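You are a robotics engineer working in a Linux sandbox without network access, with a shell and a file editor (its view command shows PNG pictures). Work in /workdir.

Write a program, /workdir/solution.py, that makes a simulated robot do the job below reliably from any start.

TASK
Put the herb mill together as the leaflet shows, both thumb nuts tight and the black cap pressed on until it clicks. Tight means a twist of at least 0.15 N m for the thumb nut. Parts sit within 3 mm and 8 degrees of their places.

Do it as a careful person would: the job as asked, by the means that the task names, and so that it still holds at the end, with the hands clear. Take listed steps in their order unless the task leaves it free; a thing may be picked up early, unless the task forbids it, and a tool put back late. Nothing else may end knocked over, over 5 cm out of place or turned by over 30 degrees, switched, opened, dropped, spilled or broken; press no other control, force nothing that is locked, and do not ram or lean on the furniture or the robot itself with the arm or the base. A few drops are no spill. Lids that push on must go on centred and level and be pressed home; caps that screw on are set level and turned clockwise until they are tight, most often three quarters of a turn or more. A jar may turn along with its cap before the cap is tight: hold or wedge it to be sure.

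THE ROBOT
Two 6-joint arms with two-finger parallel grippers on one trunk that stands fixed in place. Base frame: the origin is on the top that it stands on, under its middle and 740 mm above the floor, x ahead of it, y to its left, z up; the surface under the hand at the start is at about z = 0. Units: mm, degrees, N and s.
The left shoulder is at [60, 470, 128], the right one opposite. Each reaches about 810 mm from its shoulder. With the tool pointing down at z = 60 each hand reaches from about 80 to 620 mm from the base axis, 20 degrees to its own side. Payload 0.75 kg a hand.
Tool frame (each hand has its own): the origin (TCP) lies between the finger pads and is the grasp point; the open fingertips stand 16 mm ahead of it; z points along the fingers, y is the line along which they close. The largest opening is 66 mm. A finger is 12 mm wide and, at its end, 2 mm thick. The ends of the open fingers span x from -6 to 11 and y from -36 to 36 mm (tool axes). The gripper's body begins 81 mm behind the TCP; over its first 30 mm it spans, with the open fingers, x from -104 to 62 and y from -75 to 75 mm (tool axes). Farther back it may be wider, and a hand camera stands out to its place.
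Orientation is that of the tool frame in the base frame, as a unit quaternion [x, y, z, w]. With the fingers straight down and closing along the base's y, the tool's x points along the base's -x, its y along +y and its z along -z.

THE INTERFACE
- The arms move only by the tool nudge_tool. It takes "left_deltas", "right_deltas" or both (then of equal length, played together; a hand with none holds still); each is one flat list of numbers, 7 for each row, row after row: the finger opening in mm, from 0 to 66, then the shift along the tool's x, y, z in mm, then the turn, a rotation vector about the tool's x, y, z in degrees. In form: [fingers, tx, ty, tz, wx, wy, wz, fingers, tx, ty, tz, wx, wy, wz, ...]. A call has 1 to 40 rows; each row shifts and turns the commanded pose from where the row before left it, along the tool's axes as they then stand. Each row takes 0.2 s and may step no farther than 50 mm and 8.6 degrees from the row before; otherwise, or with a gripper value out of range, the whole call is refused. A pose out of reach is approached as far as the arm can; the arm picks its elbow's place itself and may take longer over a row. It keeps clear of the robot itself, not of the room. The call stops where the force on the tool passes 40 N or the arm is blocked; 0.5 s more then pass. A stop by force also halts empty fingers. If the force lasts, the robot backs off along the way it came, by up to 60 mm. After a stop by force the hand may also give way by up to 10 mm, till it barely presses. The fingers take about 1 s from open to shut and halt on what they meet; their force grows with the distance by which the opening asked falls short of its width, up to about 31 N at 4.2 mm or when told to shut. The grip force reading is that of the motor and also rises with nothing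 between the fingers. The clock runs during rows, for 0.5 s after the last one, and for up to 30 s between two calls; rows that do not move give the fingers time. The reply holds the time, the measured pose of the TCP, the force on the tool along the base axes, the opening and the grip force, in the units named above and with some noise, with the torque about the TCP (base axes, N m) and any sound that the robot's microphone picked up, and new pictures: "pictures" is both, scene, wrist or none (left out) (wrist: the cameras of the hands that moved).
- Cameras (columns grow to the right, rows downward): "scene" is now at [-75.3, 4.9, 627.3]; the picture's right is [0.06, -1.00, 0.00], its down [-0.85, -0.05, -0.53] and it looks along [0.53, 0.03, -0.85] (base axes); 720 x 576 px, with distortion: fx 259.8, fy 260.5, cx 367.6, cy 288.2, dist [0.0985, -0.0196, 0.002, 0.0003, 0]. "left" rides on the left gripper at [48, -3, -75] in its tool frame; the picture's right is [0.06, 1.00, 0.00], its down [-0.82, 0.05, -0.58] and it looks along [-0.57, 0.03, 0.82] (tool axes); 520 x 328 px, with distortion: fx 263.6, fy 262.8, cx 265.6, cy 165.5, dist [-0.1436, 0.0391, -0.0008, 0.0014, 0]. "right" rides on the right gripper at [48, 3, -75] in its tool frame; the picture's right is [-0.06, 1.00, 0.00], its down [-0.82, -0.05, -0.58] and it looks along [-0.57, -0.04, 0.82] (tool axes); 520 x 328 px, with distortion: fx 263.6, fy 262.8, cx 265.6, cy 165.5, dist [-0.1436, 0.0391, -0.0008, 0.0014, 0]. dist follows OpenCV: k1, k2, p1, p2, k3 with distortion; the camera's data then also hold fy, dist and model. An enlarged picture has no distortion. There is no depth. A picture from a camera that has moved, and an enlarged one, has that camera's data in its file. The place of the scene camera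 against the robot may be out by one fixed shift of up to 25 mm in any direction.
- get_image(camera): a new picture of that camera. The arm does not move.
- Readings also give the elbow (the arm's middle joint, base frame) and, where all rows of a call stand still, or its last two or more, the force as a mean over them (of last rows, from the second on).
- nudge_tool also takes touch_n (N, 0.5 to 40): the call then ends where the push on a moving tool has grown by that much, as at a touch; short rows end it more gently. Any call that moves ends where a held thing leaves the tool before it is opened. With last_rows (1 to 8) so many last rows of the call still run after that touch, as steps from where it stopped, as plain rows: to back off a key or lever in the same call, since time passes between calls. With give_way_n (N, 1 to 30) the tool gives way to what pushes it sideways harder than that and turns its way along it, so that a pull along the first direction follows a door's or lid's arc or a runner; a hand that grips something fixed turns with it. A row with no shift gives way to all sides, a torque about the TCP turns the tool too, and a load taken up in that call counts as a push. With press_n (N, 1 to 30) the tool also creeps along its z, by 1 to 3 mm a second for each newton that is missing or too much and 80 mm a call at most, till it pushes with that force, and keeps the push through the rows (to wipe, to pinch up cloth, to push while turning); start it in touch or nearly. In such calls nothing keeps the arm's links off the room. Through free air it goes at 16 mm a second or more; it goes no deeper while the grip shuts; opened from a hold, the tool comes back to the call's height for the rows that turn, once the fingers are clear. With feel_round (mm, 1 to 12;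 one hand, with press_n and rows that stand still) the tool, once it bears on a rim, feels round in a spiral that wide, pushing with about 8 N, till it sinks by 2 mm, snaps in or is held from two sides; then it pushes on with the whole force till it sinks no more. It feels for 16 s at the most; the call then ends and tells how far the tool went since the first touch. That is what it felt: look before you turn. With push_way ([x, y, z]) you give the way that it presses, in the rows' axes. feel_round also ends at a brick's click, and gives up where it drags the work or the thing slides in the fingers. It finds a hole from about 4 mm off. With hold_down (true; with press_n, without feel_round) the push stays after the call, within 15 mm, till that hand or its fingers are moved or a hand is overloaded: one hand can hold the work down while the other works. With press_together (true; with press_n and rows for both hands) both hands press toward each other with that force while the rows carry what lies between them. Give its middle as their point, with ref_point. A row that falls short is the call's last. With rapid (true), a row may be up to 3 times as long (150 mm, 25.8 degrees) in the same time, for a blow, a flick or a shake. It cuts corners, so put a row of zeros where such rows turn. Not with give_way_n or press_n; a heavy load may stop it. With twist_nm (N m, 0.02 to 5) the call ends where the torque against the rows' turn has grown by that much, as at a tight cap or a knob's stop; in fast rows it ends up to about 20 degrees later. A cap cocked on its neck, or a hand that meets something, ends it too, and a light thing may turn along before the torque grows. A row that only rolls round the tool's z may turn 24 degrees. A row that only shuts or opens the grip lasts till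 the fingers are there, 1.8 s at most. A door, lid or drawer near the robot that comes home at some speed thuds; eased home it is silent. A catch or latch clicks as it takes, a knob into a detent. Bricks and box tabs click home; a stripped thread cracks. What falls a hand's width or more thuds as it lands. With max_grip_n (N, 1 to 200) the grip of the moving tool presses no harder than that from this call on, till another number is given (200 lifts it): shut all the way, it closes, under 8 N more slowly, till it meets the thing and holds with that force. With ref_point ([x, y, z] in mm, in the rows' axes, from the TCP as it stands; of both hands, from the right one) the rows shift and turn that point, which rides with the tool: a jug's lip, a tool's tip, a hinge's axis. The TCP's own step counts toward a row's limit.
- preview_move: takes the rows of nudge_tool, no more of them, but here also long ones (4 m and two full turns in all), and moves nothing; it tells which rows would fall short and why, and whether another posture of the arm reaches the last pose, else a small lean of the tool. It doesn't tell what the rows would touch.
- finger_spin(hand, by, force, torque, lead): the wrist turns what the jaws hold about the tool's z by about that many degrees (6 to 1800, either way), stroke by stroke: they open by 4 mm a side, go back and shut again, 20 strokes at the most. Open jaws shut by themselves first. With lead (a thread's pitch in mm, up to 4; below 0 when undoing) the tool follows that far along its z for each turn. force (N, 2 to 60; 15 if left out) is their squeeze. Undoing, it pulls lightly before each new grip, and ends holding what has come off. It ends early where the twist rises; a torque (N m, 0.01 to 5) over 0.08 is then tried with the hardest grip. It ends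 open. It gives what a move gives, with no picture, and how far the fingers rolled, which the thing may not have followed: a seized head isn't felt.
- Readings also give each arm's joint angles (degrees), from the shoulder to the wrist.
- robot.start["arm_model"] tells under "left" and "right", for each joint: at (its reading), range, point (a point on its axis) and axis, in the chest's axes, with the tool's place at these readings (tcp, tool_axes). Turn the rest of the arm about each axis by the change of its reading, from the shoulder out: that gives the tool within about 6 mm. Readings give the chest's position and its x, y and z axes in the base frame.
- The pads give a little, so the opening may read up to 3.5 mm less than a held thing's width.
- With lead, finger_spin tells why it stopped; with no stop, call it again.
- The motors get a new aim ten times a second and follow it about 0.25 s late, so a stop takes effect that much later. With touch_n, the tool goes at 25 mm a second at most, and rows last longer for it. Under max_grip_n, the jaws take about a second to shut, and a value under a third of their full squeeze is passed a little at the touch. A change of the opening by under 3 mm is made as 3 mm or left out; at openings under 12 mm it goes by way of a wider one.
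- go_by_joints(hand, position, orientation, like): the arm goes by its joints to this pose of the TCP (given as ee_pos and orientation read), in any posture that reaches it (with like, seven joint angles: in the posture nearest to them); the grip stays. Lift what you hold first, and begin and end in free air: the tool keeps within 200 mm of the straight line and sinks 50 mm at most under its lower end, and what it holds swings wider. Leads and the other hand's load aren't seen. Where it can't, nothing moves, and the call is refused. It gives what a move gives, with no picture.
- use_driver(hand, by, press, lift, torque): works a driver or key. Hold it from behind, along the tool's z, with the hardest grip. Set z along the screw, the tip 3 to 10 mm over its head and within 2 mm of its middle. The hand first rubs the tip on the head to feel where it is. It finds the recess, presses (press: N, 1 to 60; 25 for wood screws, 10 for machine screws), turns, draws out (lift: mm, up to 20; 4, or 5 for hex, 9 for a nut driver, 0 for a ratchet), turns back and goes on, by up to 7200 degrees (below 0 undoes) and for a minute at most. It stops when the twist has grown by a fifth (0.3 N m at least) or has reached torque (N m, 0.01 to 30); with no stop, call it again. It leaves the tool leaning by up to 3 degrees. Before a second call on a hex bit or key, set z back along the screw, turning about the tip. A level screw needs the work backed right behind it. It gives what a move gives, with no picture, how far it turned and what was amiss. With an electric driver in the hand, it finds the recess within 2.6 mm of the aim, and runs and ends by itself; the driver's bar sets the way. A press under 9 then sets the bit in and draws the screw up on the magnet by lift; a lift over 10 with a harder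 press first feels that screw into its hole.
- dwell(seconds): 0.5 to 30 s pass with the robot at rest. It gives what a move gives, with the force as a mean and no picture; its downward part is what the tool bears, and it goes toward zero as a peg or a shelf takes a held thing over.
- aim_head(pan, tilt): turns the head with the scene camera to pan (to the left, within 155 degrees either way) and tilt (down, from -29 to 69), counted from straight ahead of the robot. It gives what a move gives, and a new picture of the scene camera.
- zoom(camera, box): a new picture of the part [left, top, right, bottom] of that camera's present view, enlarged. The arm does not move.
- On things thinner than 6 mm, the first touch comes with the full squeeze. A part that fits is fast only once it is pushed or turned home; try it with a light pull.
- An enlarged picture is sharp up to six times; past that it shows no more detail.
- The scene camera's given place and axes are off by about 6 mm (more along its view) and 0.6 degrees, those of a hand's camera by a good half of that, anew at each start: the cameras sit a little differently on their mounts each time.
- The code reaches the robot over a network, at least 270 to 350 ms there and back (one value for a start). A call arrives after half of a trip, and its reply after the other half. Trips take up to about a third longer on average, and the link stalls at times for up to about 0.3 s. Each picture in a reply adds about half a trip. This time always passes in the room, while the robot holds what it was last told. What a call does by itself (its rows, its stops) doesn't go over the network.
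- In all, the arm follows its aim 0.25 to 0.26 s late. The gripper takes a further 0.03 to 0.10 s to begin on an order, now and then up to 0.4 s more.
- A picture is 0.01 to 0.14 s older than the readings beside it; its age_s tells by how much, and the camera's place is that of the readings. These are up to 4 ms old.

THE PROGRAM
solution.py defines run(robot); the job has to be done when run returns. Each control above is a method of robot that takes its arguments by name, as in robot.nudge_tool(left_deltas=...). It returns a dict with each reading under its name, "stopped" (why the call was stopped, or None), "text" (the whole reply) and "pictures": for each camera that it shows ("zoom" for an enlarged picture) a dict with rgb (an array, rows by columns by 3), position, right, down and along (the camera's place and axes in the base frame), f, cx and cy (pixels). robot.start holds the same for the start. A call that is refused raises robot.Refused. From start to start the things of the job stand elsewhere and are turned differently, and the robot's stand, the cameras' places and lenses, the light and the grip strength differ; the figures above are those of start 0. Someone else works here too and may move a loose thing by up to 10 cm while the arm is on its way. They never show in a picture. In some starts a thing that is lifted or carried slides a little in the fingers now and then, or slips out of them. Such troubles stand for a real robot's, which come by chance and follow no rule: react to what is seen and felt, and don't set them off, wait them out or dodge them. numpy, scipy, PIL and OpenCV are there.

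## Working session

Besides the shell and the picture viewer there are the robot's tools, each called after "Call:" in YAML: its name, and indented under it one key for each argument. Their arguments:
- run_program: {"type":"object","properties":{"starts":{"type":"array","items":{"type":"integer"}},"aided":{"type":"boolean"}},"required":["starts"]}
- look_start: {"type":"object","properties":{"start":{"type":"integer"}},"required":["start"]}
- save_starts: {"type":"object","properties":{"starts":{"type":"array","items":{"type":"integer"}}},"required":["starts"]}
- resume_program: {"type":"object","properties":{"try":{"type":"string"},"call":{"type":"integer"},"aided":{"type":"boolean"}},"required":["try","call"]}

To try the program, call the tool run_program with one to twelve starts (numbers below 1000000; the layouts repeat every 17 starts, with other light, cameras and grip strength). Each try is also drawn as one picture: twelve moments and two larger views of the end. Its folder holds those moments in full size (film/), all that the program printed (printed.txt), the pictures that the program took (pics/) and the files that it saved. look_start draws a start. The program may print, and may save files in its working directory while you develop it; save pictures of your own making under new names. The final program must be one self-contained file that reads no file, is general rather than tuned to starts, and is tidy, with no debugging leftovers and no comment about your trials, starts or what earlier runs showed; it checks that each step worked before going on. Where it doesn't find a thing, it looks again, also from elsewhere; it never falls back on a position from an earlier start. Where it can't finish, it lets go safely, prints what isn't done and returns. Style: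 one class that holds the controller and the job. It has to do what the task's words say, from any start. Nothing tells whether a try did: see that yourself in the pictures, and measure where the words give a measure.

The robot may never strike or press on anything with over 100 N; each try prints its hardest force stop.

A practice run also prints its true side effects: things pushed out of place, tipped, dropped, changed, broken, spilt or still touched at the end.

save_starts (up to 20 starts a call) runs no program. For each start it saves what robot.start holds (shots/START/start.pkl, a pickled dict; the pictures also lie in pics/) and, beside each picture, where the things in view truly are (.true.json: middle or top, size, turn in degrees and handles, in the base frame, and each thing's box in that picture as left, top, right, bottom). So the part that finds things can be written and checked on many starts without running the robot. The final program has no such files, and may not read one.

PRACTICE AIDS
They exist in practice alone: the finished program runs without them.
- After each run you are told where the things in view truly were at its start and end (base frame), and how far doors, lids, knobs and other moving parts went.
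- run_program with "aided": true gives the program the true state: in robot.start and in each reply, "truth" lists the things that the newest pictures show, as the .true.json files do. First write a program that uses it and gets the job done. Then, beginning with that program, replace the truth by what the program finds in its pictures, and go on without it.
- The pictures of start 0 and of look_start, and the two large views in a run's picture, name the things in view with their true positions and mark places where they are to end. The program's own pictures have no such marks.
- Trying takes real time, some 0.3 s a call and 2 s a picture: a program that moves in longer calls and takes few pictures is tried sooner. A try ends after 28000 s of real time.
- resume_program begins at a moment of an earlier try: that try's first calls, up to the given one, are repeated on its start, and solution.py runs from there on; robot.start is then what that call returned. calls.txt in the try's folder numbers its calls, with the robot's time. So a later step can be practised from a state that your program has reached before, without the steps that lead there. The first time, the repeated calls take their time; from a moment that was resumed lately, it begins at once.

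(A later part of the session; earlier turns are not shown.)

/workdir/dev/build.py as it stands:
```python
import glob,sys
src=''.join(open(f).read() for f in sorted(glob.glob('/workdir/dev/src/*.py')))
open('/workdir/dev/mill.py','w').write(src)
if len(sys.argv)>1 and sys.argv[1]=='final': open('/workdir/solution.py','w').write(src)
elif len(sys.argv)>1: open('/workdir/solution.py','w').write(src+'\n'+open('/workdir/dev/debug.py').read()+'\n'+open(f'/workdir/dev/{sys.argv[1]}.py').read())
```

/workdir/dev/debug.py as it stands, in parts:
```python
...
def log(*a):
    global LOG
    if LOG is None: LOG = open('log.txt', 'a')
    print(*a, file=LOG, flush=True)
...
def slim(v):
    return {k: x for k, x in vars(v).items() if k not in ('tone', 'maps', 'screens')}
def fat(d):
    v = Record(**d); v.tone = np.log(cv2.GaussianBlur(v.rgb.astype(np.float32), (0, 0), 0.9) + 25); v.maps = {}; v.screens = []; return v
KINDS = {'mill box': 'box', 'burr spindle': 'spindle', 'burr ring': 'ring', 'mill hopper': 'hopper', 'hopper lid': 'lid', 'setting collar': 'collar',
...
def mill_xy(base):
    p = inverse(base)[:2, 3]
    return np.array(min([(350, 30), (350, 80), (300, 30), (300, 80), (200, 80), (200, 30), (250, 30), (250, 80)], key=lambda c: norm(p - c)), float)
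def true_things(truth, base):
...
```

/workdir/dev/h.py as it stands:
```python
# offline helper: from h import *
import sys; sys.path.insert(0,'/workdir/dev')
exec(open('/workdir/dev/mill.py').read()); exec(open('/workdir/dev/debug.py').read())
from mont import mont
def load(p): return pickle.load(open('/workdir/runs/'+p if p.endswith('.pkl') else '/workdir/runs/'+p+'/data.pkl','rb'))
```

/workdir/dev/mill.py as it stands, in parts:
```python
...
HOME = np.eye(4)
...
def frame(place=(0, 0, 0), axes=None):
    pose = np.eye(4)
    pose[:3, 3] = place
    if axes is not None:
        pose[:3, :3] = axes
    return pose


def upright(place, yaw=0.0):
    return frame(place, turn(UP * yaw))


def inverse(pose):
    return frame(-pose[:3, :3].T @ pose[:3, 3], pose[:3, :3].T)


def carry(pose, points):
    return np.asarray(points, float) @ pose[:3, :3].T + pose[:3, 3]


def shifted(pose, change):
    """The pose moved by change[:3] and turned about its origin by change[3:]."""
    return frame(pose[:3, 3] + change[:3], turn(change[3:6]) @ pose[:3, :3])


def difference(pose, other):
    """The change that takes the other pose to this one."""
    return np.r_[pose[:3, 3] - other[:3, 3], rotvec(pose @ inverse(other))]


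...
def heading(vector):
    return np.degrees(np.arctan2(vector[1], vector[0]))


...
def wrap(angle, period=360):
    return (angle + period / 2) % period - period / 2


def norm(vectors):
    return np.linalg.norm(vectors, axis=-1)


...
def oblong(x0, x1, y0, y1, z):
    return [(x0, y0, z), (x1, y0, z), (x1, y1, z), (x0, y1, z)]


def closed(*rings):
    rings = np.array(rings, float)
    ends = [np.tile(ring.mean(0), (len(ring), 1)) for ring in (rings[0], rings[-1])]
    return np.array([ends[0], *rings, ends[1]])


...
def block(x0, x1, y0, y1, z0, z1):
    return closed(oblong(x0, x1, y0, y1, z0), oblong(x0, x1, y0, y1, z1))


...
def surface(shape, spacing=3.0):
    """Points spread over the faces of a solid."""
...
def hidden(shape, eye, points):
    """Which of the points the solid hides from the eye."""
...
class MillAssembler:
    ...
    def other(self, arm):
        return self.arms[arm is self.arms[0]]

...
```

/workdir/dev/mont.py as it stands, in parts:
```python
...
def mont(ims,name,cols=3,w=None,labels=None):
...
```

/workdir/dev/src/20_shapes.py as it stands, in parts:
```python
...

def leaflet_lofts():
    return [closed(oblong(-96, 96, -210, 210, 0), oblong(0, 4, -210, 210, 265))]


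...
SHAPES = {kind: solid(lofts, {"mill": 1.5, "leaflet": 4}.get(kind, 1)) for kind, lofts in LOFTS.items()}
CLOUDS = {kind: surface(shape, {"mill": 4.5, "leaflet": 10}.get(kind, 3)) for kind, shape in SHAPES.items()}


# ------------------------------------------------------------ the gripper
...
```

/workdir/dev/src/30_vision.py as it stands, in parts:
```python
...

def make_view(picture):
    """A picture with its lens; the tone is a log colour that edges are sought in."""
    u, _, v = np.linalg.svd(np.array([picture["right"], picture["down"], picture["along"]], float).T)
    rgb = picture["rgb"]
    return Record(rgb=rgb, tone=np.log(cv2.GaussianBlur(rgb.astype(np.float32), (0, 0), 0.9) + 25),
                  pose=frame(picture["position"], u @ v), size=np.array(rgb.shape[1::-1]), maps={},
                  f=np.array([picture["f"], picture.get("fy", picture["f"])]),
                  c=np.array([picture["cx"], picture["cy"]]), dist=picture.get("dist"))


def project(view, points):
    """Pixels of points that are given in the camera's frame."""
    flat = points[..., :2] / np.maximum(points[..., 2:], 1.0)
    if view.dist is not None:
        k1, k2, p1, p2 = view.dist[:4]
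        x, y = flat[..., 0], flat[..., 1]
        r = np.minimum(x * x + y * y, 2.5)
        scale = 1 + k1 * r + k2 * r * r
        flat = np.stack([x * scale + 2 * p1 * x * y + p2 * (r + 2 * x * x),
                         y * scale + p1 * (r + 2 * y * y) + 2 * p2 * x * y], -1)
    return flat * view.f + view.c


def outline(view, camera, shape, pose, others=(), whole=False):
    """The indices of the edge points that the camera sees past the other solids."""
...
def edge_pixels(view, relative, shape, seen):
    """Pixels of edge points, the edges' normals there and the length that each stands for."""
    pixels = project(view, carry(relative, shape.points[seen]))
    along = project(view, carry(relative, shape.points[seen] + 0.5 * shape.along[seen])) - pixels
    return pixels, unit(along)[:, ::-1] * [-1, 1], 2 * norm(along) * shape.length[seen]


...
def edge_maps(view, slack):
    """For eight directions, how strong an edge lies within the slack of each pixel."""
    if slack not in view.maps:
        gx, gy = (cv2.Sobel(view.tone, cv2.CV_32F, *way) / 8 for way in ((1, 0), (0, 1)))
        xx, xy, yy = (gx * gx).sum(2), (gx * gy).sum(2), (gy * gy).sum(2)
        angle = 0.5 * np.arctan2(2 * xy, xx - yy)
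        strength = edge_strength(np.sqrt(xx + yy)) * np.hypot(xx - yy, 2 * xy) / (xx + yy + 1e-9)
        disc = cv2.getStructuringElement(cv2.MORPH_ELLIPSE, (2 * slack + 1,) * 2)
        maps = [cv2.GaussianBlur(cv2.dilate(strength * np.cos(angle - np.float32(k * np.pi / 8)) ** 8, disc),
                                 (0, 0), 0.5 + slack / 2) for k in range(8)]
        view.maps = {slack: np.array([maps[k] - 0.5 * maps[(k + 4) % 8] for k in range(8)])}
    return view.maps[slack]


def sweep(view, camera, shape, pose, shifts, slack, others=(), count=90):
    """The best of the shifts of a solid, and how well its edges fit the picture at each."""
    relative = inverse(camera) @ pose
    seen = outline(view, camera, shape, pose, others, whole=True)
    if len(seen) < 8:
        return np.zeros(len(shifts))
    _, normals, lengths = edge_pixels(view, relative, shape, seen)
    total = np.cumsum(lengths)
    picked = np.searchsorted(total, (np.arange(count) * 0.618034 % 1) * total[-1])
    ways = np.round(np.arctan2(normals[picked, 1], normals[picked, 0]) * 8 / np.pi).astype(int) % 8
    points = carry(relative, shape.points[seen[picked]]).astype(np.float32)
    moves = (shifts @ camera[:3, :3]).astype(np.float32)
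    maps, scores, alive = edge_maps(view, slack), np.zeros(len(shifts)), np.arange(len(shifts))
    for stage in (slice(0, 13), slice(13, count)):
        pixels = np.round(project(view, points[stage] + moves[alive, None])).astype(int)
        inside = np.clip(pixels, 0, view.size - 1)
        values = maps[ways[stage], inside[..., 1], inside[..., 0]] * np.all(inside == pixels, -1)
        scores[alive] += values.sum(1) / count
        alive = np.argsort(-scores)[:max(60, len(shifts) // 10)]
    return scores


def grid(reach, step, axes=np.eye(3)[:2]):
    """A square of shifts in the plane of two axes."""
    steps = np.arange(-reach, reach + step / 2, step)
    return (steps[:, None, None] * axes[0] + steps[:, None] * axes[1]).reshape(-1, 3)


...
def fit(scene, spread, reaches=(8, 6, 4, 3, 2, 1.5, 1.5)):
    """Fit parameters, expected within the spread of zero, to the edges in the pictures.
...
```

```bash
cd /workdir/dev; python3 - <<'E'
s=open('src/20_shapes.py').read()
i=s.index('def leaflet_lofts('); j=s.index('\n\n\n',i)
s=s[:i]+'''def leaflet_lofts():
    return [closed(oblong(-96, -93, -210, 210, 1), oblong(53, 56, -210, 210, 265)), block(-90, 96, -210, 210, 0, 2)]'''+s[j:]
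s=s.replace('''for kind, shape in SHAPES.items()}
''','''for kind, shape in SHAPES.items()}
PERIOD = {"box": 360, "crank": 360, "leaflet": 360, "hopper": 180, "rest": 90}     # of the looks of what is not round
''')
open('src/20_shapes.py','w').write(s)

s=open('src/30_vision.py').read()
s=s.replace('''def make_view(picture):
    """A picture with its lens; the tone is a log colour that edges are sought in."""
    u, _, v = np.linalg.svd(np.array([picture["right"], picture["down"], picture["along"]], float).T)
    rgb = picture["rgb"]
    return Record(rgb=rgb, tone=np.log(cv2.GaussianBlur(rgb.astype(np.float32), (0, 0), 0.9) + 25),
                  pose=frame(picture["position"], u @ v), size=np.array(rgb.shape[1::-1]), maps={},
                  f=np.array([picture["f"], picture.get("fy", picture["f"])]),
                  c=np.array([picture["cx"], picture["cy"]]), dist=picture.get("dist"))
''','''def new_view(rgb, pose, f, c, dist=None):
    """A picture with its lens; the tone is a log colour that edges are sought in."""
    return Record(rgb=rgb, tone=np.log(cv2.GaussianBlur(rgb.astype(np.float32), (0, 0), 0.9) + 25), pose=pose,
                  size=np.array(rgb.shape[1::-1]), f=np.array(f), c=np.array(c), dist=dist, maps={}, screens=[])


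def make_view(picture):
    u, _, v = np.linalg.svd(np.array([picture["right"], picture["down"], picture["along"]], float).T)
    return new_view(picture["rgb"], frame(picture["position"], u @ v), [picture["f"], picture.get("fy", picture["f"])],
                    [picture["cx"], picture["cy"]], picture.get("dist"))


def mosaic(tiles, f):
    """Enlarged pictures from one place as a single view with the focal length f."""
    low = np.min([-tile.c / tile.f for tile in tiles], 0) * f
    size = (np.max([(tile.size - tile.c) / tile.f for tile in tiles], 0) * f - low).astype(int)
    total, weight = 0, 1e-9
    for tile in tiles:
        scale = f / tile.f
        warp = np.c_[np.diag(scale), -low - scale * tile.c]
        smooth = cv2.GaussianBlur(tile.rgb.astype(np.float32), (0, 0), 0.35 / scale[0])
        inner = np.minimum.outer(*[np.minimum(np.arange(n), np.arange(n)[::-1]) for n in tile.size[::-1]])
        share = cv2.warpAffine(inner.astype(np.float32) ** 2, warp, size.tolist())[..., None] + 1e-4
        total = total + share * cv2.warpAffine(smooth, warp, size.tolist(), borderMode=cv2.BORDER_REPLICATE)
        weight = weight + share
    view = new_view((total / weight).astype(np.uint8), tiles[0].pose, [f, f], -low)
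    view.screens = tiles[0].screens
    return view
''')
s+='''
def covered(view, solids):
    """The pixels that the solids cover, with a small margin."""
    mask = np.zeros(view.size[::-1], np.uint8)
    for shape, pose in solids:
        corners = carry(inverse(view.pose) @ pose, shape.faces)
        for face in np.clip(project(view, corners[corners[..., 2].min(1) > 10]), -1e4, 1e4):
            cv2.fillConvexPoly(mask, np.round(face).astype(np.int32), 1)
    return cv2.dilate(mask, np.ones((7, 7))) > 0


def refine(views, kind, pose, others, spread=(6, 6, 0.6, 0.3, 0.3, 6), reaches=(5, 4, 3, 2, 1.5, 1.5)):
    """Fit the pose of a part; others lists for each view what may hide it."""
    shape = SHAPES[kind]
    spread = np.array(spread) * [1, 1, 1, 1, 1, 1 if kind in PERIOD else 1e-3]
    result = fit(lambda x: [(view, view.pose, shape, shifted(pose, x), solids) for view, solids in zip(views, others)],
                 spread, reaches)
    pose = shifted(pose, result.x)
    seen, whole = (sum(shape.length[outline(view, view.pose, shape, pose, solids * strict, not strict)].sum()
                       for view, solids in zip(views, others)) for strict in (1, 0))
    return Record(kind=kind, pose=pose, quality=float(np.mean(result.quality)), seen=seen / len(views),
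                  share=seen / max(whole, 1), covariance=result.covariance)


def candidates(view, kind, low, high, stances, count):
    """The places between two corners on the table at which the part fits the view best."""
    cell = norm(view.pose[:3, 3] - np.r_[(low + high) / 2, 0]) / 4.5
    counts = np.ceil((high - low) / cell).astype(int)
    half = (high - low) / counts / 2
    step = 2.6 * 4.5 * cell / view.f[0]
    shifts = grid(half.max(), step)
    shifts = shifts[np.all(np.abs(shifts[:, :2]) < half + step / 2, 1)]
    found = []
    for index, stance in product(np.ndindex(*counts), stances):
        pose = frame(np.r_[low + (2 * np.array(index) + 1) * half, 0]) @ stance
        scores = sweep(view, view.pose, SHAPES[kind], pose, shifts, 2)
        for _ in range(3):
            best = shifts[scores.argmax()]
            found.append((scores.max(), frame(best) @ pose))
            scores[norm(shifts - best) < 15] = -1
    kept = []
    for _, pose in sorted(found, key=lambda entry: -entry[0]):
        if len(kept) < count and sum(norm(pose[:3, 3] - other[:3, 3]) < 15 for other in kept) < 1 + (kind in PERIOD):
            kept.append(pose)
    return kept

'''
open('src/30_vision.py','w').write(s)
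E
python3 build.py; cat > t15.py <<'E'
from h import *
import glob
for r in sys.argv[1:]:
    r=glob.glob('/workdir/runs/01[89]_start'+r)[0].split('/')[-1]
    D=load(r); T=true_things(D['truth0'],D['base']); tiles=[fat(t) for t in D['tiles']]
    t0=time.process_time()
    fine=mosaic(tiles,1000); coarse=mosaic(tiles,520)
    known=[(SHAPES['mill'],HOME)]+[(SHAPES['leaflet'],T['leaflet'].pose)]*1 if 'leaflet' in T else [(SHAPES['mill'],HOME)]
    edge_maps(coarse,2)[:,covered(coarse,known)]=0.15
    low=D['base'][:2,3]+[-30,-520]; high=D['base'][:2,3]+[620,520]
    print(r,fine.size,time.process_time()-t0)
    for kind in ('hopper','box','lid','rest','crank','ring','spindle','collar','nut','cap'):
        t0=time.process_time()
        st=[upright([0,0,0],y) for y in np.arange(0,PERIOD.get(kind,1),10)]
        C=[refine([fine],kind,p,[known],reaches=(7,5,4,3,2,1.5)) for p in candidates(coarse,kind,low,high,st,6)]
        def near(c):
            k=min(T,key=lambda k:norm(T[k].pose[:2,3]-c.pose[:2,3])); d=norm(T[k].pose[:2,3]-c.pose[:2,3])
            return ('*' if T[k].kind==kind and d<8 else '')+(k+'%.0f'%d if d<70 else '-')
        print('  %-7s %.1fs'%(kind,time.process_time()-t0),' '.join('%s:%.2f/%.1f'%(near(c),c.quality,c.share) for c in C))
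E
python3 t15.py 0 1 & python3 t15.py 8 12 > /tmp/o2; wait; cat /tmp/o2
```

```text
018_start0 [1572  860] 0.8765129450000002
  hopper  23.1s *hopper1:0.85/1.0 *hopper1:0.75/1.0 hopper14:0.44/1.0 hopper16:0.43/1.0 lid37:0.33/1.0 lid38:0.32/1.0
  box     7.2s *box1:0.81/1.0 box17:0.63/1.0 box19:0.46/1.0 box33:0.51/1.0 box35:0.40/1.0 rest22:0.32/1.0
  lid     1.0s *lid1:0.81/1.0 hopper34:0.58/1.0 ring7:0.26/1.0 hopper46:0.75/1.0 rest7:0.35/1.0 box21:0.43/1.0
  rest    2.3s *rest1:0.92/1.0 *rest3:0.62/1.0 box8:0.42/1.0 box8:0.46/1.0 box24:0.44/1.0 box23:0.46/1.0
  crank   7.4s *crank6:0.64/1.0 *crank1:0.64/1.0 hopper62:0.44/1.0 crank14:0.53/1.0 crank63:0.50/1.0 nut256:0.44/1.0
  ring    0.8s *ring1:0.88/1.0 collar7:0.40/1.0 ring12:0.40/1.0 hopper36:0.47/1.0 lid5:0.34/1.0 box17:0.34/1.0
  spindle 0.6s *spindle1:0.87/1.0 spindle14:0.37/1.0 box49:0.37/1.0 -:0.36/1.0 -:0.41/0.9 -:0.22/1.0
  collar  0.3s *collar0:0.82/1.0 nut5:0.46/1.0 lid3:0.47/1.0 nut26:0.38/1.0 spindle2:0.39/1.0 ring4:0.41/1.0
  nut     0.3s *nut21:0.93/1.0 collar5:0.44/1.0 *nut1:0.98/1.0 crank52:0.85/1.0 lid3:0.65/1.0 ring2:0.47/1.0
  cap     0.3s nut23:0.46/1.0 crank52:0.56/1.0 nut5:0.46/1.0 collar4:0.22/1.0 crank1:0.76/1.0 lid3:0.52/1.0
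018_start1 [1361  741] 0.5814184099999977
  hopper  21.5s *hopper1:0.81/1.0 *hopper1:0.82/1.0 lid33:0.33/1.0 lid33:0.36/1.0 hopper15:0.39/1.0 hopper16:0.37/1.0
  box     7.9s *box1:0.85/1.0 box17:0.68/1.0 *box1:0.86/1.0 box16:0.44/1.0 -:0.43/1.0 -:0.44/0.9
  lid     0.8s *lid0:0.79/1.0 hopper47:0.59/1.0 ring3:0.30/1.0 hopper34:0.48/1.0 -:0.33/1.0 -:0.34/1.0
  rest    2.4s -:0.87/1.0 -:0.87/1.0 box11:0.49/1.0 box4:0.42/1.0 -:0.40/1.0 box10:0.38/1.0
  crank   7.2s -:0.51/1.0 -:0.56/1.0 hopper21:0.43/1.0 box34:0.53/1.0 -:0.51/1.0 box39:0.37/1.0
  ring    0.9s *ring1:0.83/1.0 collar4:0.31/1.0 -:0.38/1.0 lid2:0.35/1.0 ring16:0.34/1.0 hopper32:0.45/1.0
  spindle 1.2s -:0.54/0.8 spindle20:0.50/1.0 *spindle0:0.87/1.0 hopper63:0.35/1.0 nut241:0.53/0.8 -:0.34/1.0
  collar  0.4s *collar1:0.85/1.0 lid7:0.49/1.0 ring6:0.58/1.0 -:0.45/1.0 nut4:0.39/1.0 ring11:0.39/1.0
  nut     0.3s collar4:0.38/1.0 *nut0:0.99/1.0 lid1:0.69/1.0 -:0.41/1.0 hopper62:0.47/1.0 box43:0.48/1.0
  cap     0.2s collar6:0.32/1.0 nut2:0.28/1.0 lid2:0.56/1.0 box43:0.60/1.0 cap9:0.55/1.0 hopper66:0.55/1.0
018_start8 [1249  678] 0.5449619059999999
  hopper  26.5s *hopper1:0.83/0.8 *hopper1:0.83/0.8 -:0.26/1.0 ring22:0.27/1.0 -:0.32/1.0 lid20:0.21/0.9
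  box     8.5s *box1:0.82/1.0 box19:0.37/1.0 box18:0.41/1.0 *box6:0.40/1.0 rest17:0.28/1.0 rest24:0.38/1.0
  lid     1.1s *lid0:0.91/0.8 ring2:0.40/1.0 hopper31:0.55/0.8 rest6:0.34/1.0 box18:0.27/1.0 box26:0.34/1.0
  rest    2.3s *rest1:0.94/1.0 box18:0.43/1.0 box17:0.42/1.0 *rest1:0.94/1.0 box7:0.31/1.0 rest18:0.47/1.0
  crank   7.4s *crank1:0.89/1.0 crank55:0.46/1.0 *crank1:0.90/1.0 crank56:0.43/1.0 box41:0.39/1.0 box25:0.48/1.0
  ring    1.0s *ring1:0.91/1.0 ring17:0.43/1.0 hopper9:0.45/0.9 box7:0.30/1.0 nut10:0.25/1.0 hopper8:0.43/1.0
  spindle 1.3s *spindle0:0.81/1.0 box38:0.31/1.0 box49:0.32/1.0 hopper54:0.37/1.0 rest58:0.27/1.0 box42:0.25/1.0
  collar  0.4s nut3:0.43/1.0 ring4:0.43/1.0 lid2:0.36/1.0 spindle2:0.35/1.0 crank3:0.39/1.0 cap5:0.29/1.0
  nut     0.3s *nut1:0.90/1.0 hopper63:0.47/1.0 cap7:0.47/1.0 crank58:0.79/1.0 crank4:0.62/1.0 lid2:0.63/1.0
  cap     0.3s nut4:0.43/1.0 lid3:0.45/1.0 crank61:0.49/1.0 *cap0:0.96/1.0 hopper64:0.57/1.0 crank2:0.82/1.0
019_start12 [1415  772] 0.5970435159999994
  hopper  24.4s *hopper0:0.85/1.0 *hopper0:0.85/1.0 hopper12:0.40/1.0 rest24:0.39/1.0 rest28:0.31/1.0 -:0.26/1.0
  box     7.9s *box1:0.87/1.0 *box3:0.54/1.0 box17:0.52/1.0 box17:0.40/1.0 rest26:0.37/1.0 rest14:0.38/1.0
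  lid     0.9s *lid1:0.90/1.0 hopper40:0.67/1.0 rest7:0.36/1.0 ring7:0.28/1.0 box9:0.39/1.0 box29:0.37/1.0
  rest    2.1s *rest1:0.98/1.0 *rest1:0.98/1.0 box21:0.52/1.0 box19:0.40/1.0 rest17:0.49/1.0 hopper6:0.49/1.0
  crank   8.2s *crank1:0.90/1.0 crank10:0.55/1.0 hopper64:0.50/1.0 box53:0.47/1.0 cap19:0.47/1.0 cap28:0.40/1.0
  ring    0.8s collar5:0.36/1.0 *ring0:0.83/1.0 nut8:0.28/1.0 ring17:0.39/1.0 lid4:0.33/1.0 hopper29:0.45/1.0
  spindle 0.8s *spindle0:0.86/1.0 rest69:0.38/1.0 hopper48:0.43/1.0 ring3:0.41/1.0 lid69:0.23/1.0 box66:0.34/1.0
  collar  0.4s *collar1:0.82/1.0 lid3:0.49/1.0 nut0:0.32/1.0 nut22:0.36/1.0 ring7:0.67/1.0 spindle1:0.48/1.0
  nut     0.3s *nut0:0.91/1.0 collar6:0.33/1.0 *nut21:0.97/1.0 lid0:0.54/1.0 hopper62:0.55/1.0 spindle1:0.50/1.0
  cap     0.3s nut5:0.40/1.0 collar3:0.41/1.0 nut21:0.29/1.0 hopper63:0.66/1.0 crank49:0.49/1.0 lid3:0.54/1.0
```

```bash
cd /workdir/dev; python3 - <<'E'
s=open('src/30_vision.py').read()
def sub(name,body):
    global s
    i=s.index('def '+name+'('); j=s.index('\n\n\n',i); s=s[:i]+body+s[j:]
sub('outline','''def edges_toward(camera, shape, pose):
    """The indices of the edge points that are on the solid's silhouette or on a crease facing the camera."""
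    rays = carry(inverse(pose), camera[:3, 3]) - shape.points
    left, right = np.sum(rays * shape.left, 1) > 0, np.sum(rays * shape.right, 1) > 0
    return np.flatnonzero((left != right) | (shape.crease & left))


def unhidden(camera, shape, pose, seen, others=()):
    for other, place in [*others, (shape, pose)]:
        back = inverse(place)
        seen = seen[~hidden(other, carry(back, camera[:3, 3]), carry(back @ pose, shape.points[seen]))]
    return seen


def outline(view, camera, shape, pose, others=()):
    """The indices of the edge points that the picture shows past the other solids."""
    seen = edges_toward(camera, shape, pose)
    points = carry(inverse(camera) @ pose, shape.points[seen])
    pixels = project(view, points)
    inside = (points[:, 2] > 15) & np.all((pixels > 3) & (pixels < view.size - 4), 1)
    return unhidden(camera, shape, pose, seen[inside], others)''')
sub('sweep','''def sweep(view, camera, shape, pose, shifts, slack, others=(), count=90):
    """How well the edges of a solid fit the picture at each of its shifts."""
    relative = inverse(camera) @ pose
    seen = edges_toward(camera, shape, pose)
    total = np.cumsum(edge_pixels(view, relative, shape, seen)[2])
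    seen = seen[np.searchsorted(total, (np.arange(2 * count) * 0.618034 % 1) * total[-1])]
    seen = unhidden(camera, shape, pose, seen, others)[:count]
    if len(seen) < 14:
        return np.zeros(len(shifts))
    normals = edge_pixels(view, relative, shape, seen)[1]
    ways = np.round(np.arctan2(normals[:, 1], normals[:, 0]) * 8 / np.pi).astype(int) % 8
    points = carry(relative, shape.points[seen]).astype(np.float32)
    moves = (shifts @ camera[:3, :3]).astype(np.float32)
    maps, scores, alive = edge_maps(view, slack), np.zeros(len(shifts)), np.arange(len(shifts))
    for stage in (slice(0, 13), slice(13, count)):
        pixels = np.round(project(view, points[stage] + moves[alive, None])).astype(int)
        inside = np.clip(pixels, 0, view.size - 1)
        values = maps[ways[stage], inside[..., 1], inside[..., 0]] * np.all(inside == pixels, -1)
        scores[alive] += values.sum(1) / len(seen)
        alive = np.argsort(-scores)[:max(40, len(shifts) // 12)]
    return scores''')
sub('refine','''def refine(view, kind, pose, others, spread=(6, 6, 0.6, 0.3, 0.3, 6), reaches=(7, 5, 4, 3, 2, 1.5)):
    """Fit the pose of a thing, and tell how well and with what share of its edges it shows."""
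    shape = SHAPES[kind]
    result = fit(lambda x: [(view, view.pose, shape, shifted(pose, x), others)], spread, reaches)
    pose = shifted(pose, result.x)
    whole = unhidden(view.pose, shape, pose, edges_toward(view.pose, shape, pose))
    share = shape.length[outline(view, view.pose, shape, pose, others)].sum() / shape.length[whole].sum()
    return Record(kind=kind, pose=pose, quality=result.quality[0], share=share, covariance=result.covariance)''')
s=s.replace('''    flat = points[..., :2] / np.maximum(points[..., 2:], 1.0)
''','''    flat = points[..., :2] / np.maximum(points[..., 2:], 1)
''')
open('src/30_vision.py','w').write(s)
E
python3 build.py; cat > t15.py <<'E'
from h import *
import glob
for r in sys.argv[1:]:
    r=glob.glob('/workdir/runs/01[89]_start'+r)[0].split('/')[-1]
    D=load(r); T=true_things(D['truth0'],D['base']); tiles=[fat(t) for t in D['tiles']]
    t0=time.process_time()
    fine=mosaic(tiles,1000); coarse=mosaic(tiles,520); leaf=mosaic([fat(D['leaf'])],200)
    known=[(SHAPES['mill'],HOME)]; out=[]
    L=[refine(fat(D['leaf']),'leaflet',p,known,(15,15,1,.2,.2,5),(14,10,7,5,3,2)) for p in candidates(leaf,'leaflet',np.array([170,-160]),np.array([400,200]),[upright([0,0,0],y) for y in range(-24,25,4)],4)]
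    L=max(L,key=lambda c:c.quality); known.append((SHAPES['leaflet'],L.pose)); out.append('leaf %.2f %s'%(L.quality,np.round(difference(L.pose,T['leaflet'].pose)[[0,1,5]]) if 'leaflet' in T else L.pose[:2,3]))
    edge_maps(coarse,2)[:,covered(coarse,known)]=0.15
    low=D['base'][:2,3]+[-30,-520]; high=D['base'][:2,3]+[620,520]
    for kind in ('hopper','box','lid','rest','crank','ring','spindle','collar','nut','nut','cap'):
        st=[upright([0,0,0],y) for y in np.arange(0,PERIOD.get(kind,1),10)]
        C=[refine(fine,kind,p,known) for p in candidates(coarse,kind,low,high,st,6)]
        C=sorted([c for c in C if c.share>0.3],key=lambda c:-c.quality)
        def good(c): return any(t.kind==kind and norm(t.pose[:2,3]-c.pose[:2,3])<5 and (kind not in PERIOD or abs(wrap(difference(t.pose,c.pose)[5],PERIOD[kind]))<6) for t in T.values()) or (kind=='rest' and norm(c.pose[:2,3]-[70,-160])<4)
        g=[c for c in C if good(c)]; b=[c for c in C if not good(c)]
        out.append('%s %s|%s'%(kind[:3],'%.2f'%g[0].quality+('/%.1f'%g[0].share if g[0].share<.95 else '') if g else '--','%.2f'%b[0].quality if b else '-'))
        if C and C[0].quality>0.62:
            known.append((SHAPES[kind],C[0].pose)); edge_maps(coarse,2)[:,covered(coarse,known[-1:])]=0.1
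    print(r[9:],'%.0fs'%(time.process_time()-t0),' '.join(out),flush=True)
E
python3 t15.py 0 1 2 3 4 5 6 7 8 & python3 t15.py 9 10 11 12 13 14 15 16 > /tmp/o2; wait; cat /tmp/o2
```

```text
0 22s leaf 1.00 [-0.  1.  1.] hop 0.85|0.75 box 0.81|0.51 lid 0.82|0.35 res 0.92|0.63 cra 0.90|0.64 rin 0.88|0.34 spi 0.87|0.45 col 0.82|0.45 nut 0.97|0.38 nut 0.93|0.53 cap --|0.44
1 23s leaf 0.92 [287.26  27.18] hop 0.82|0.40 box 0.85|0.66 lid 0.79|0.39 res 0.87|0.66 cra --|0.44 rin 0.83|0.32 spi 0.86|0.51 col 0.85|0.42 nut 0.99|0.55 nut --|0.55 cap --|0.79
2 26s leaf 1.00 [ 1. -0.  0.] hop 0.82|0.77 box 0.87|0.74 lid 0.80|0.39 res 0.83|0.65 cra 0.85|0.65 rin 0.78|0.38 spi 0.82|0.61 col 0.86|0.41 nut 0.97|0.58 nut 0.92|0.48 cap 0.94|0.38
3 23s leaf 0.97 [-1.  1. -0.] hop --|0.35 box 0.86|0.56 lid 0.87|0.76 res 0.96|0.67 cra 0.79|0.50 rin 0.85|0.55 spi --|0.40 col 0.94|0.49 nut 0.97|0.78 nut 0.93|0.78 cap 0.96|0.84
4 23s leaf 1.00 [-0.  0.  0.] hop 0.86|0.43 box 0.88|0.68 lid 0.83|0.35 res 0.96|0.59 cra --|0.56 rin 0.87|0.35 spi 0.92|0.50 col 0.82|0.51 nut 0.95|0.84 nut 0.91|0.84 cap 0.95|0.77
5 19s leaf 1.00 [285.7  -29.84] hop 0.86|0.42 box 0.80|0.68 lid --|0.32 res 0.96|0.49 cra 0.91|0.48 rin 0.81|0.28 spi --|0.60 col 0.83|0.48 nut 0.97|0.69 nut 0.91|0.69 cap 0.96|0.55
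6 22s leaf 1.00 [-1.  0.  0.] hop 0.86|0.39 box 0.85|0.68 lid 0.63/0.5|0.33 res 0.83|0.55 cra 0.86|0.52 rin 0.81|0.38 spi --|0.64 col 0.84|0.36 nut 0.97|0.43 nut 0.92|0.43 cap 0.97|0.30
7 23s leaf 1.00 [ 1.  1. -0.] hop 0.85|0.75 box 0.82|0.58 lid 0.84|0.36 res 0.87|0.62 cra 0.89|0.52 rin 0.81|0.37 spi --|0.23 col 0.83|0.51 nut 0.94|0.71 nut 0.92|0.71 cap 0.92/0.8|0.29
8 29s leaf 0.89 [-1. -0.  0.] hop 0.83/0.8|0.29 box 0.82|0.41 lid 0.91/0.8|0.40 res 0.94|0.46 cra 0.89|0.67 rin 0.91|0.43 spi 0.80|0.27 col --|0.42 nut 0.90|0.42 nut --|0.42 cap 0.96|0.38
9 22s leaf 0.99 [-0.  0.  0.] hop 0.88|0.78 box 0.55|0.66 lid 0.77/0.9|0.37 res 0.91|0.56 cra 0.91|0.64 rin 0.83|0.37 spi --|0.59 col 0.88|0.44 nut 0.98|0.67 nut 0.94|0.67 cap 0.94|0.59
10 22s leaf 1.00 [ 1.  0. -0.] hop 0.87|0.38 box 0.88|0.70 lid 0.89|0.36 res 0.96|0.66 cra 0.91|0.62 rin 0.82|0.41 spi --|0.40 col 0.89|0.42 nut 0.97|0.45 nut 0.91|0.45 cap 0.99|0.47
11 26s leaf 1.00 [-0.  0.  0.] hop 0.86|0.47 box 0.59|0.73 lid 0.97|0.39 res 0.93|0.46 cra 0.87|0.43 rin 0.77|0.44 spi 0.89|0.62 col 0.80|0.42 nut 0.99|0.44 nut 0.75|0.44 cap 0.92|0.42
12 26s leaf 0.97 [0. 0. 0.] hop 0.85|0.37 box 0.87|0.65 lid 0.90|0.40 res 0.98|0.64 cra 0.90|0.54 rin 0.83|0.37 spi 0.86|0.34 col 0.82|0.38 nut 0.96|0.51 nut 0.91|0.51 cap 0.98|0.38
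13 24s leaf 1.00 [-0.  0. -0.] hop 0.85|0.39 box 0.87|0.61 lid 0.79|0.39 res 0.94|0.58 cra 0.91|0.50 rin 0.82|0.44 spi 0.88|0.32 col 0.88|0.49 nut 0.97|0.61 nut 0.93|0.61 cap 0.97|0.31
14 20s leaf 1.00 [0. 0. 1.] hop 0.84|0.73 box 0.89|0.70 lid 0.85|0.34 res 0.95|0.54 cra 0.91|0.54 rin 0.84|0.35 spi --|0.49 col 0.89|0.51 nut 0.90|0.44 nut 0.88|0.44 cap --|0.44
15 24s leaf 1.00 [-0.  1.  0.] hop 0.87|0.38 box 0.84|0.69 lid 0.80|0.34 res 0.93|0.57 cra 0.63|0.51 rin 0.82|0.36 spi 0.85|0.65 col 0.84|0.46 nut 0.97|0.44 nut 0.89|0.44 cap --|0.45
16 23s leaf 1.00 [-1.  0.  0.] hop 0.85|0.76 box --|0.73 lid 0.61/0.6|0.35 res 0.93|0.60 cra 0.86|0.52 rin 0.80|0.44 spi --|0.40 col 0.89|0.50 nut 0.91|0.59 nut --|0.59 cap 0.95|0.66
```

```bash
cd /workdir/dev; python3 - <<'E'
s=open('src/30_vision.py').read()
def sub(name,body):
    global s
    i=s.index('def '+name+'('); j=s.index('\n\n\n',i); s=s[:i]+body+s[j:]
sub('covered','''def cover(view, points, spacing):
    """Note in the view's depth map that the points, this far apart on a surface, hide what is behind them."""
    points = carry(inverse(view.pose), points)
    points = points[np.argsort(-points[:, 2])[:np.sum(points[:, 2] > 15)]]
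    depth = np.full(view.size[::-1], np.inf, np.float32)
    for pixel, z in zip(np.clip(project(view, points), -1e4, 1e4).round().astype(int).tolist(), points[:, 2].tolist()):
        cv2.circle(depth, pixel, int(0.7 * spacing * view.f[0] / z) + 2, z - 6, -1)
    view.depth = depth if view.depth is None else np.minimum(view.depth, depth)''')
s=s.replace("dist=dist, maps={}, screens=[])","dist=dist,\n                  maps={}, screens=[], depth=None)")
s=s.replace('''        pixels = np.round(project(view, points[stage] + moves[alive, None])).astype(int)
        inside = np.clip(pixels, 0, view.size - 1)
        values = maps[ways[stage], inside[..., 1], inside[..., 0]] * np.all(inside == pixels, -1)
        scores[alive] += values.sum(1) / len(seen)
''','''        moved = points[stage] + moves[alive, None]
        pixels = np.round(project(view, moved)).astype(int)
        u, v = (np.clip(pixels[..., k], 0, view.size[k] - 1) for k in (0, 1))
        shown = (u == pixels[..., 0]) & (v == pixels[..., 1])
        if view.depth is not None:
            shown &= moved[..., 2] < view.depth[v, u]
        scores[alive] += np.where(shown, maps[ways[stage], v, u], 0.1).sum(1) / len(seen)
''')
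s+='''
def polish(view, kind, pose, reach, turns=0.0, others=()):
    """The pose, shifted over the table and turned a little, that fits the view best."""
    step = 1.5 * norm(view.pose[:3, 3] - pose[:3, 3]) / view.f[0]
    yaw_step = max(np.degrees(1.5 * step / norm(CLOUDS[kind][:, :2]).max()), 2)
    count = int(turns / yaw_step + 0.5) if kind in PERIOD else 0
    shifts, best = grid(reach, step), (-1, pose)
    for yaw in np.arange(-count, count + 1) * yaw_step:
        trial = shifted(pose, np.r_[0, 0, 0, 0, 0, yaw])
        scores = sweep(view, view.pose, SHAPES[kind], trial, shifts, 1, others, 150)
        best = max(best, (scores.max(), frame(shifts[scores.argmax()]) @ trial), key=lambda entry: entry[0])
    return best[1]

'''
open('src/30_vision.py','w').write(s)
s=open('src/20_shapes.py').read()
s=s.replace('''CLOUDS = {kind: surface(shape, {"mill": 4.5, "leaflet": 10}.get(kind, 3)) for kind, shape in SHAPES.items()}''','''SPACING = {kind: {"mill": 4.5, "leaflet": 10}.get(kind, 3) for kind in SHAPES}
CLOUDS = {kind: surface(shape, SPACING[kind]) for kind, shape in SHAPES.items()}''')
open('src/20_shapes.py','w').write(s)
s=open('debug.py').read()
s=s.replace("('tone', 'maps', 'screens')","('tone', 'maps', 'screens', 'depth')").replace("v.screens = []; return v","v.screens = []; v.depth = None; return v")
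open('debug.py','w').write(s)
s=open('t15.py').read()
s=s.replace("edge_maps(coarse,2)[:,covered(coarse,known)]=0.15","cover(coarse,CLOUDS['mill'],4.5); cover(coarse,carry(L.pose,CLOUDS['leaflet']),10)")
s=s.replace("edge_maps(coarse,2)[:,covered(coarse,known[-1:])]=0.1","cover(coarse,carry(C[0].pose,CLOUDS[kind]),3)")
s=s.replace("C=[refine(fine,kind,p,known) for","C=[refine(fine,kind,polish(fine,kind,p,6,8,known),known,reaches=(3,2,2,1.5)) for").replace(",1),10)]",",1),15)]").replace("mosaic(tiles,520)","mosaic(tiles,450)")
open('t15.py','w').write(s)
E
sed -i 's/view.maps = {slack: np.array(\[maps\[k\] - 0.5 \* maps\[(k + 4) % 8\] for k in range(8)\])}/view.maps[slack] = np.array([maps[k] - 0.5 * maps[(k + 4) % 8] for k in range(8)], np.float16)/' src/30_vision.py; python3 build.py
python3 t15.py 0 1 2 3 4 5 6 7 8 & python3 t15.py 9 10 11 12 13 14 15 16 > /tmp/o2; wait; cat /tmp/o2
```

```text
0 22s leaf 1.00 [-0.  1.  1.] hop 0.84|0.47 box 0.81|0.57 lid 0.81|0.43 res 0.92|0.63 cra 0.90|0.55 rin 0.88|0.47 spi 0.87|0.47 col 0.82|0.46 nut 0.98|0.41 nut 0.93|0.43 cap --|0.60
1 20s leaf 0.92 [287.26  27.18] hop 0.82|0.75 box 0.85|0.68 lid 0.79|0.40 res 0.87|0.66 cra --|0.36 rin 0.83|0.43 spi --|0.64 col 0.85|0.43 nut 0.99|0.56 nut --|0.56 cap 0.99|0.80
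2 21s leaf 1.00 [ 1. -0.  0.] hop 0.86|0.52 box 0.87|0.77 lid 0.79|0.46 res 0.82|0.65 cra 0.84|0.66 rin 0.79|0.37 spi 0.81|0.63 col 0.86|0.53 nut 0.97|0.56 nut 0.92|0.58 cap 0.94|0.60
3 17s leaf 0.97 [-1.  1. -0.] hop --|0.34 box 0.86|0.68 lid 0.86|0.77 res 0.96|0.67 cra 0.89|0.65 rin 0.85|0.49 spi 0.85|0.43 col 0.95|0.48 nut 0.97|0.77 nut 0.93|0.77 cap 0.96|0.82
4 19s leaf 1.00 [-0.  0.  0.] hop 0.85|0.43 box 0.88|0.68 lid 0.82|0.41 res 0.96|0.59 cra --|0.50 rin 0.87|0.38 spi 0.92|0.58 col 0.82|0.51 nut 0.94|0.84 nut 0.91|0.84 cap 0.95|0.57
5 20s leaf 1.00 [285.7  -29.84] hop 0.86|0.40 box 0.80|0.68 lid --|0.38 res 0.96|0.62 cra 0.91|0.58 rin 0.81|0.39 spi 0.84|0.41 col 0.82|0.43 nut 0.97|0.50 nut 0.91|0.50 cap 0.97|0.37
6 22s leaf 1.00 [-1.  0.  0.] hop 0.86|0.44 box 0.84|0.65 lid 0.71/0.5|0.39 res 0.83|0.59 cra 0.86|0.43 rin 0.80|0.37 spi 0.83|0.65 col 0.84|0.33 nut 0.97|0.49 nut 0.92|0.49 cap 0.97|0.54
7 19s leaf 1.00 [ 1.  1. -0.] hop 0.85|0.74 box 0.83|0.69 lid 0.84|0.41 res 0.87|0.61 cra 0.89|0.44 rin 0.81|0.38 spi --|0.53 col 0.83|0.51 nut 0.94|0.49 nut 0.92|0.57 cap --|0.47
8 18s leaf 0.89 [-1. -0.  0.] hop 0.83/0.8|0.30 box 0.81|0.59 lid 0.91/0.8|0.39 res 0.94|0.55 cra 0.90|0.58 rin 0.91|0.43 spi 0.80|0.44 col --|0.36 nut 0.90|0.44 nut --|0.44 cap 0.96|0.63
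9 22s leaf 0.99 [-0.  0.  0.] hop 0.88|0.43 box 0.87|0.63 lid 0.75/0.9|0.43 res 0.92|0.56 cra 0.91|0.65 rin 0.83|0.41 spi 0.89|0.62 col 0.88|0.49 nut 0.98|0.58 nut 0.95|0.58 cap 0.94|0.32
10 22s leaf 1.00 [ 1.  0. -0.] hop 0.87|0.74 box 0.88|0.71 lid 0.89|0.48 res 0.96|0.67 cra 0.91|0.61 rin 0.82|0.37 spi --|0.42 col 0.89|0.35 nut 0.97|0.58 nut 0.91|0.58 cap 0.99|0.52
11 20s leaf 1.00 [-0.  0.  0.] hop 0.86|0.35 box 0.88|0.73 lid 0.96|0.35 res 0.92|0.46 cra 0.84|0.60 rin 0.77|0.45 spi 0.89|0.61 col 0.79|0.48 nut 0.99|0.52 nut 0.75|0.52 cap 0.93|0.58
12 18s leaf 0.97 [0. 0. 0.] hop 0.85|0.41 box 0.87|0.69 lid 0.91|0.42 res 0.98|0.65 cra 0.91|0.53 rin 0.83|0.38 spi 0.86|0.52 col 0.82|0.49 nut 0.97|0.55 nut 0.91|0.55 cap 0.98|0.47
13 19s leaf 1.00 [-0.  0. -0.] hop 0.85|0.43 box 0.88|0.62 lid 0.79|0.38 res 0.92|0.58 cra 0.90|0.45 rin 0.82|0.47 spi 0.89|0.49 col 0.88|0.44 nut 0.97|0.61 nut 0.92|0.61 cap 0.95|0.52
14 21s leaf 1.00 [0. 0. 1.] hop 0.84|0.73 box 0.88|0.70 lid 0.84|0.39 res 0.95|0.57 cra 0.91|0.48 rin 0.84|0.47 spi 0.59|0.53 col 0.89|0.35 nut 0.89|0.48 nut 0.88|0.48 cap 0.96|0.56
15 20s leaf 1.00 [-0.  1.  0.] hop 0.86|0.46 box 0.84|0.72 lid 0.80|0.39 res 0.93|0.67 cra 0.88|0.56 rin 0.82|0.37 spi 0.85|0.67 col 0.84|0.44 nut 0.96|0.58 nut 0.89|0.58 cap 0.88|0.71
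16 19s leaf 1.00 [-1.  0.  0.] hop 0.85|0.72 box 0.84|0.77 lid 0.74/0.6|0.40 res 0.92|0.60 cra 0.67|0.39 rin 0.80|0.39 spi 0.84/0.9|0.64 col 0.90|0.44 nut 0.91|0.53 nut --|0.53 cap 0.95|0.30
```

```bash
cd /workdir/dev; python3 - <<'E'
from h import *
ims=[]
for r in ('018_start1','018_start3','018_start4','018_start7','019_start10','019_start14'):
    D=load(r); v=mosaic([fat(t) for t in D['tiles']],1200); T=true_things(D['truth0'],D['base'])
    c=project(v,carry(inverse(v.pose),[30,0,60])); ims.append(cv2.getRectSubPix(v.rgb,(480,380),tuple(map(float,c))))
    print(r,mill_xy(D['base']),{k:t.pose[:3,3].round().tolist() for k,t in T.items() if norm(t.pose[:2,3])<170})
mont(ims,'/workdir/m.png',3)
E
```

```text
018_start1 [350.  80.] {'spindle': [90.0, -86.0, 0.0], 'ring': [-123.0, 109.0, 0.0], 'collar': [-124.0, -21.0, 0.0], 'crank': [133.0, 56.0, 0.0]}
018_start3 [350.  30.] {'box': [-142.0, 91.0, 0.0], 'ring': [-12.0, -146.0, 0.0], 'hopper': [113.0, 31.0, 0.0], 'nut2': [-102.0, -94.0, 0.0], 'cap': [-126.0, -52.0, 0.0]}
018_start4 [350.  30.] {'crank': [83.0, -85.0, 0.0], 'cap': [-17.0, 104.0, 0.0]}
018_start7 [350.  30.] {'spindle': [11.0, 14.0, 8.0], 'collar': [-48.0, -133.0, 0.0], 'cap': [71.0, -88.0, 0.0]}
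019_start10 [350.  80.] {'spindle': [96.0, -73.0, 0.0], 'ring': [-145.0, 35.0, 0.0], 'lid': [-22.0, 164.0, 0.0], 'collar': [-4.0, -142.0, 0.0], 'nut2': [-122.0, -105.0, 0.0]}
019_start14 [300.  80.] {'spindle': [-60.0, 8.0, 8.0], 'ring': [-133.0, 7.0, 0.0]}
```

View /workdir/m.png

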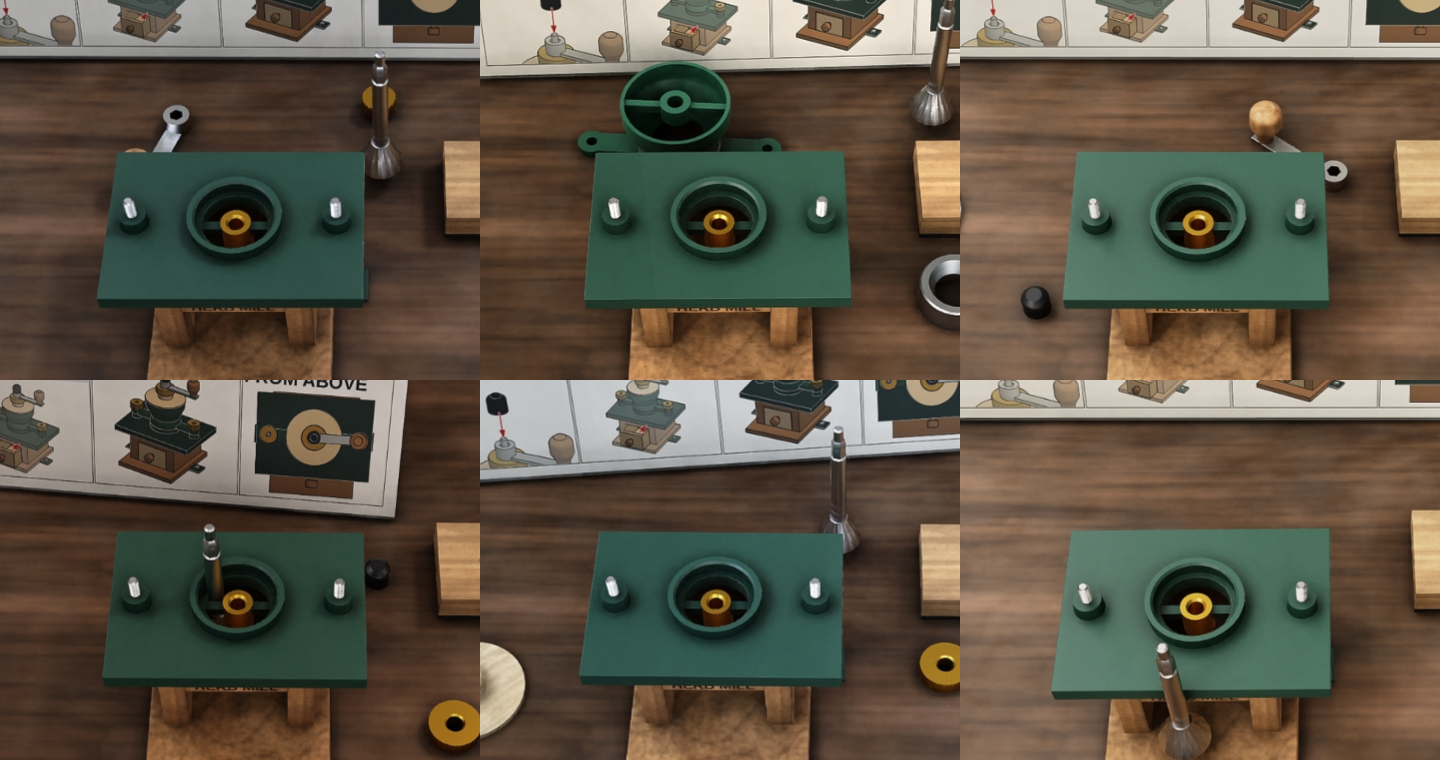

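```bash
cd /workdir/dev; python3 - <<'E'
from h import *
for r,kind in (('018_start3','hopper'),('018_start1','spindle'),('019_start10','spindle'),('018_start7','cap'),('018_start4','crank')):
    D=load(r); tiles=[fat(t) for t in D['tiles']]; T=true_things(D['truth0'],D['base']); coarse=mosaic(tiles,450); fine=mosaic(tiles,1000)
    known=[(SHAPES['mill'],HOME)]; cover(coarse,CLOUDS['mill'],4.5)
    if 'leaflet' in T: cover(coarse,carry(T['leaflet'].pose,CLOUDS['leaflet']),10)
    low=D['base'][:2,3]+[-30,-520]; high=D['base'][:2,3]+[620,520]
    print(r,kind,T[kind].pose[:2,3],'at truth',sweep(coarse,coarse.pose,SHAPES[kind],T[kind].pose,grid(4,2),2).max(),refine(fine,kind,T[kind].pose,known).quality,refine(fine,kind,T[kind].pose,known).share)
    for p in candidates(coarse,kind,low,high,[upright([0,0,0],y) for y in np.arange(0,PERIOD.get(kind,1),15)],6): print('   ',p[:2,3],heading(p[:3,0]),sweep(coarse,coarse.pose,SHAPES[kind],p,np.zeros((1,3)),2))
E
```

```text
018_start3 hopper [113.  31.] at truth 0.55206298828125 0.863101375416507 0.7463323976211841
    [-60.49 204.07] 59.99999999999999 [0.56]
    [-61.51 204.07] 59.99999999999999 [0.56]
    [123.26 204.07] 90.0 [0.57]
    [123.26 199.98] 75.0 [0.47]
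    [100.99 204.07] 90.0 [0.58]
    [ 62.75 199.82] 90.0 [0.55]
018_start1 spindle [ 90. -86.] at truth 0.44793701171875 0.8686040322570355 0.9536636322360487
    [ 13.65 317.63] 0.0 [0.55]
    [ 73.71 -89.48] 0.0 [0.46]
    [180.44 -76.61] 0.0 [0.48]
    [ 189.02 -162.4 ] 0.0 [0.48]
    [197.6 -80.9] 0.0 [0.46]
    [  13.65 -119.51] 0.0 [0.43]
019_start10 spindle [ 96. -73.] at truth 0.45941162109375 0.8739776388239394 0.926856369345537
    [178.44 -93.89] 0.0 [0.48]
    [139.63 203.26] 0.0 [0.5]
    [-181.06  203.26] 0.0 [0.47]
    [161.19 -89.57] 0.0 [0.46]
    [-215.57  246.39] 0.0 [0.45]
    [-352.19  -46.44] 0.0 [0.36]
018_start7 cap [ 71. -88.] at truth 0.4708251953125 0.9129092341485555 0.8272241590331375
    [ -39.59 -317.62] 0.0 [0.76]
    [ -48.2  -134.64] 0.0 [0.74]
    [ -60.16 -216.36] 0.0 [0.69]
    [-124.68 -190.55] 0.0 [0.69]
    [ 187.42 -266.01] 0.0 [0.69]
    [-146.18  306.77] 0.0 [0.69]
018_start4 crank [ 83.44 -84.93] at truth 0.400604248046875 0.8868890732832466 0.754643798903909
    [ -27.56 -444.01] 45.0 [0.44]
    [ -1.62 421.48] -90.00000000000001 [0.58]
    [ -1.62 430.13] -75.00000000000003 [0.59]
    [ -18.91 -452.65] 59.99999999999999 [0.61]
    [ 67.54 329.11] 150.0 [0.57]
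    [ 67.54 329.11] 135.0 [0.49]
```

```bash
cd /workdir/dev; python3 - <<'E'
from h import *
D=load('018_start3'); tiles=[fat(t) for t in D['tiles']]; coarse=mosaic(tiles,450)
M=edge_maps(coarse,2).astype(np.float32)
mont([coarse.rgb,np.clip(M.max(0)*255,0,255).astype(np.uint8)],'/workdir/m.png',2)
E
```

```text
(no output)
```

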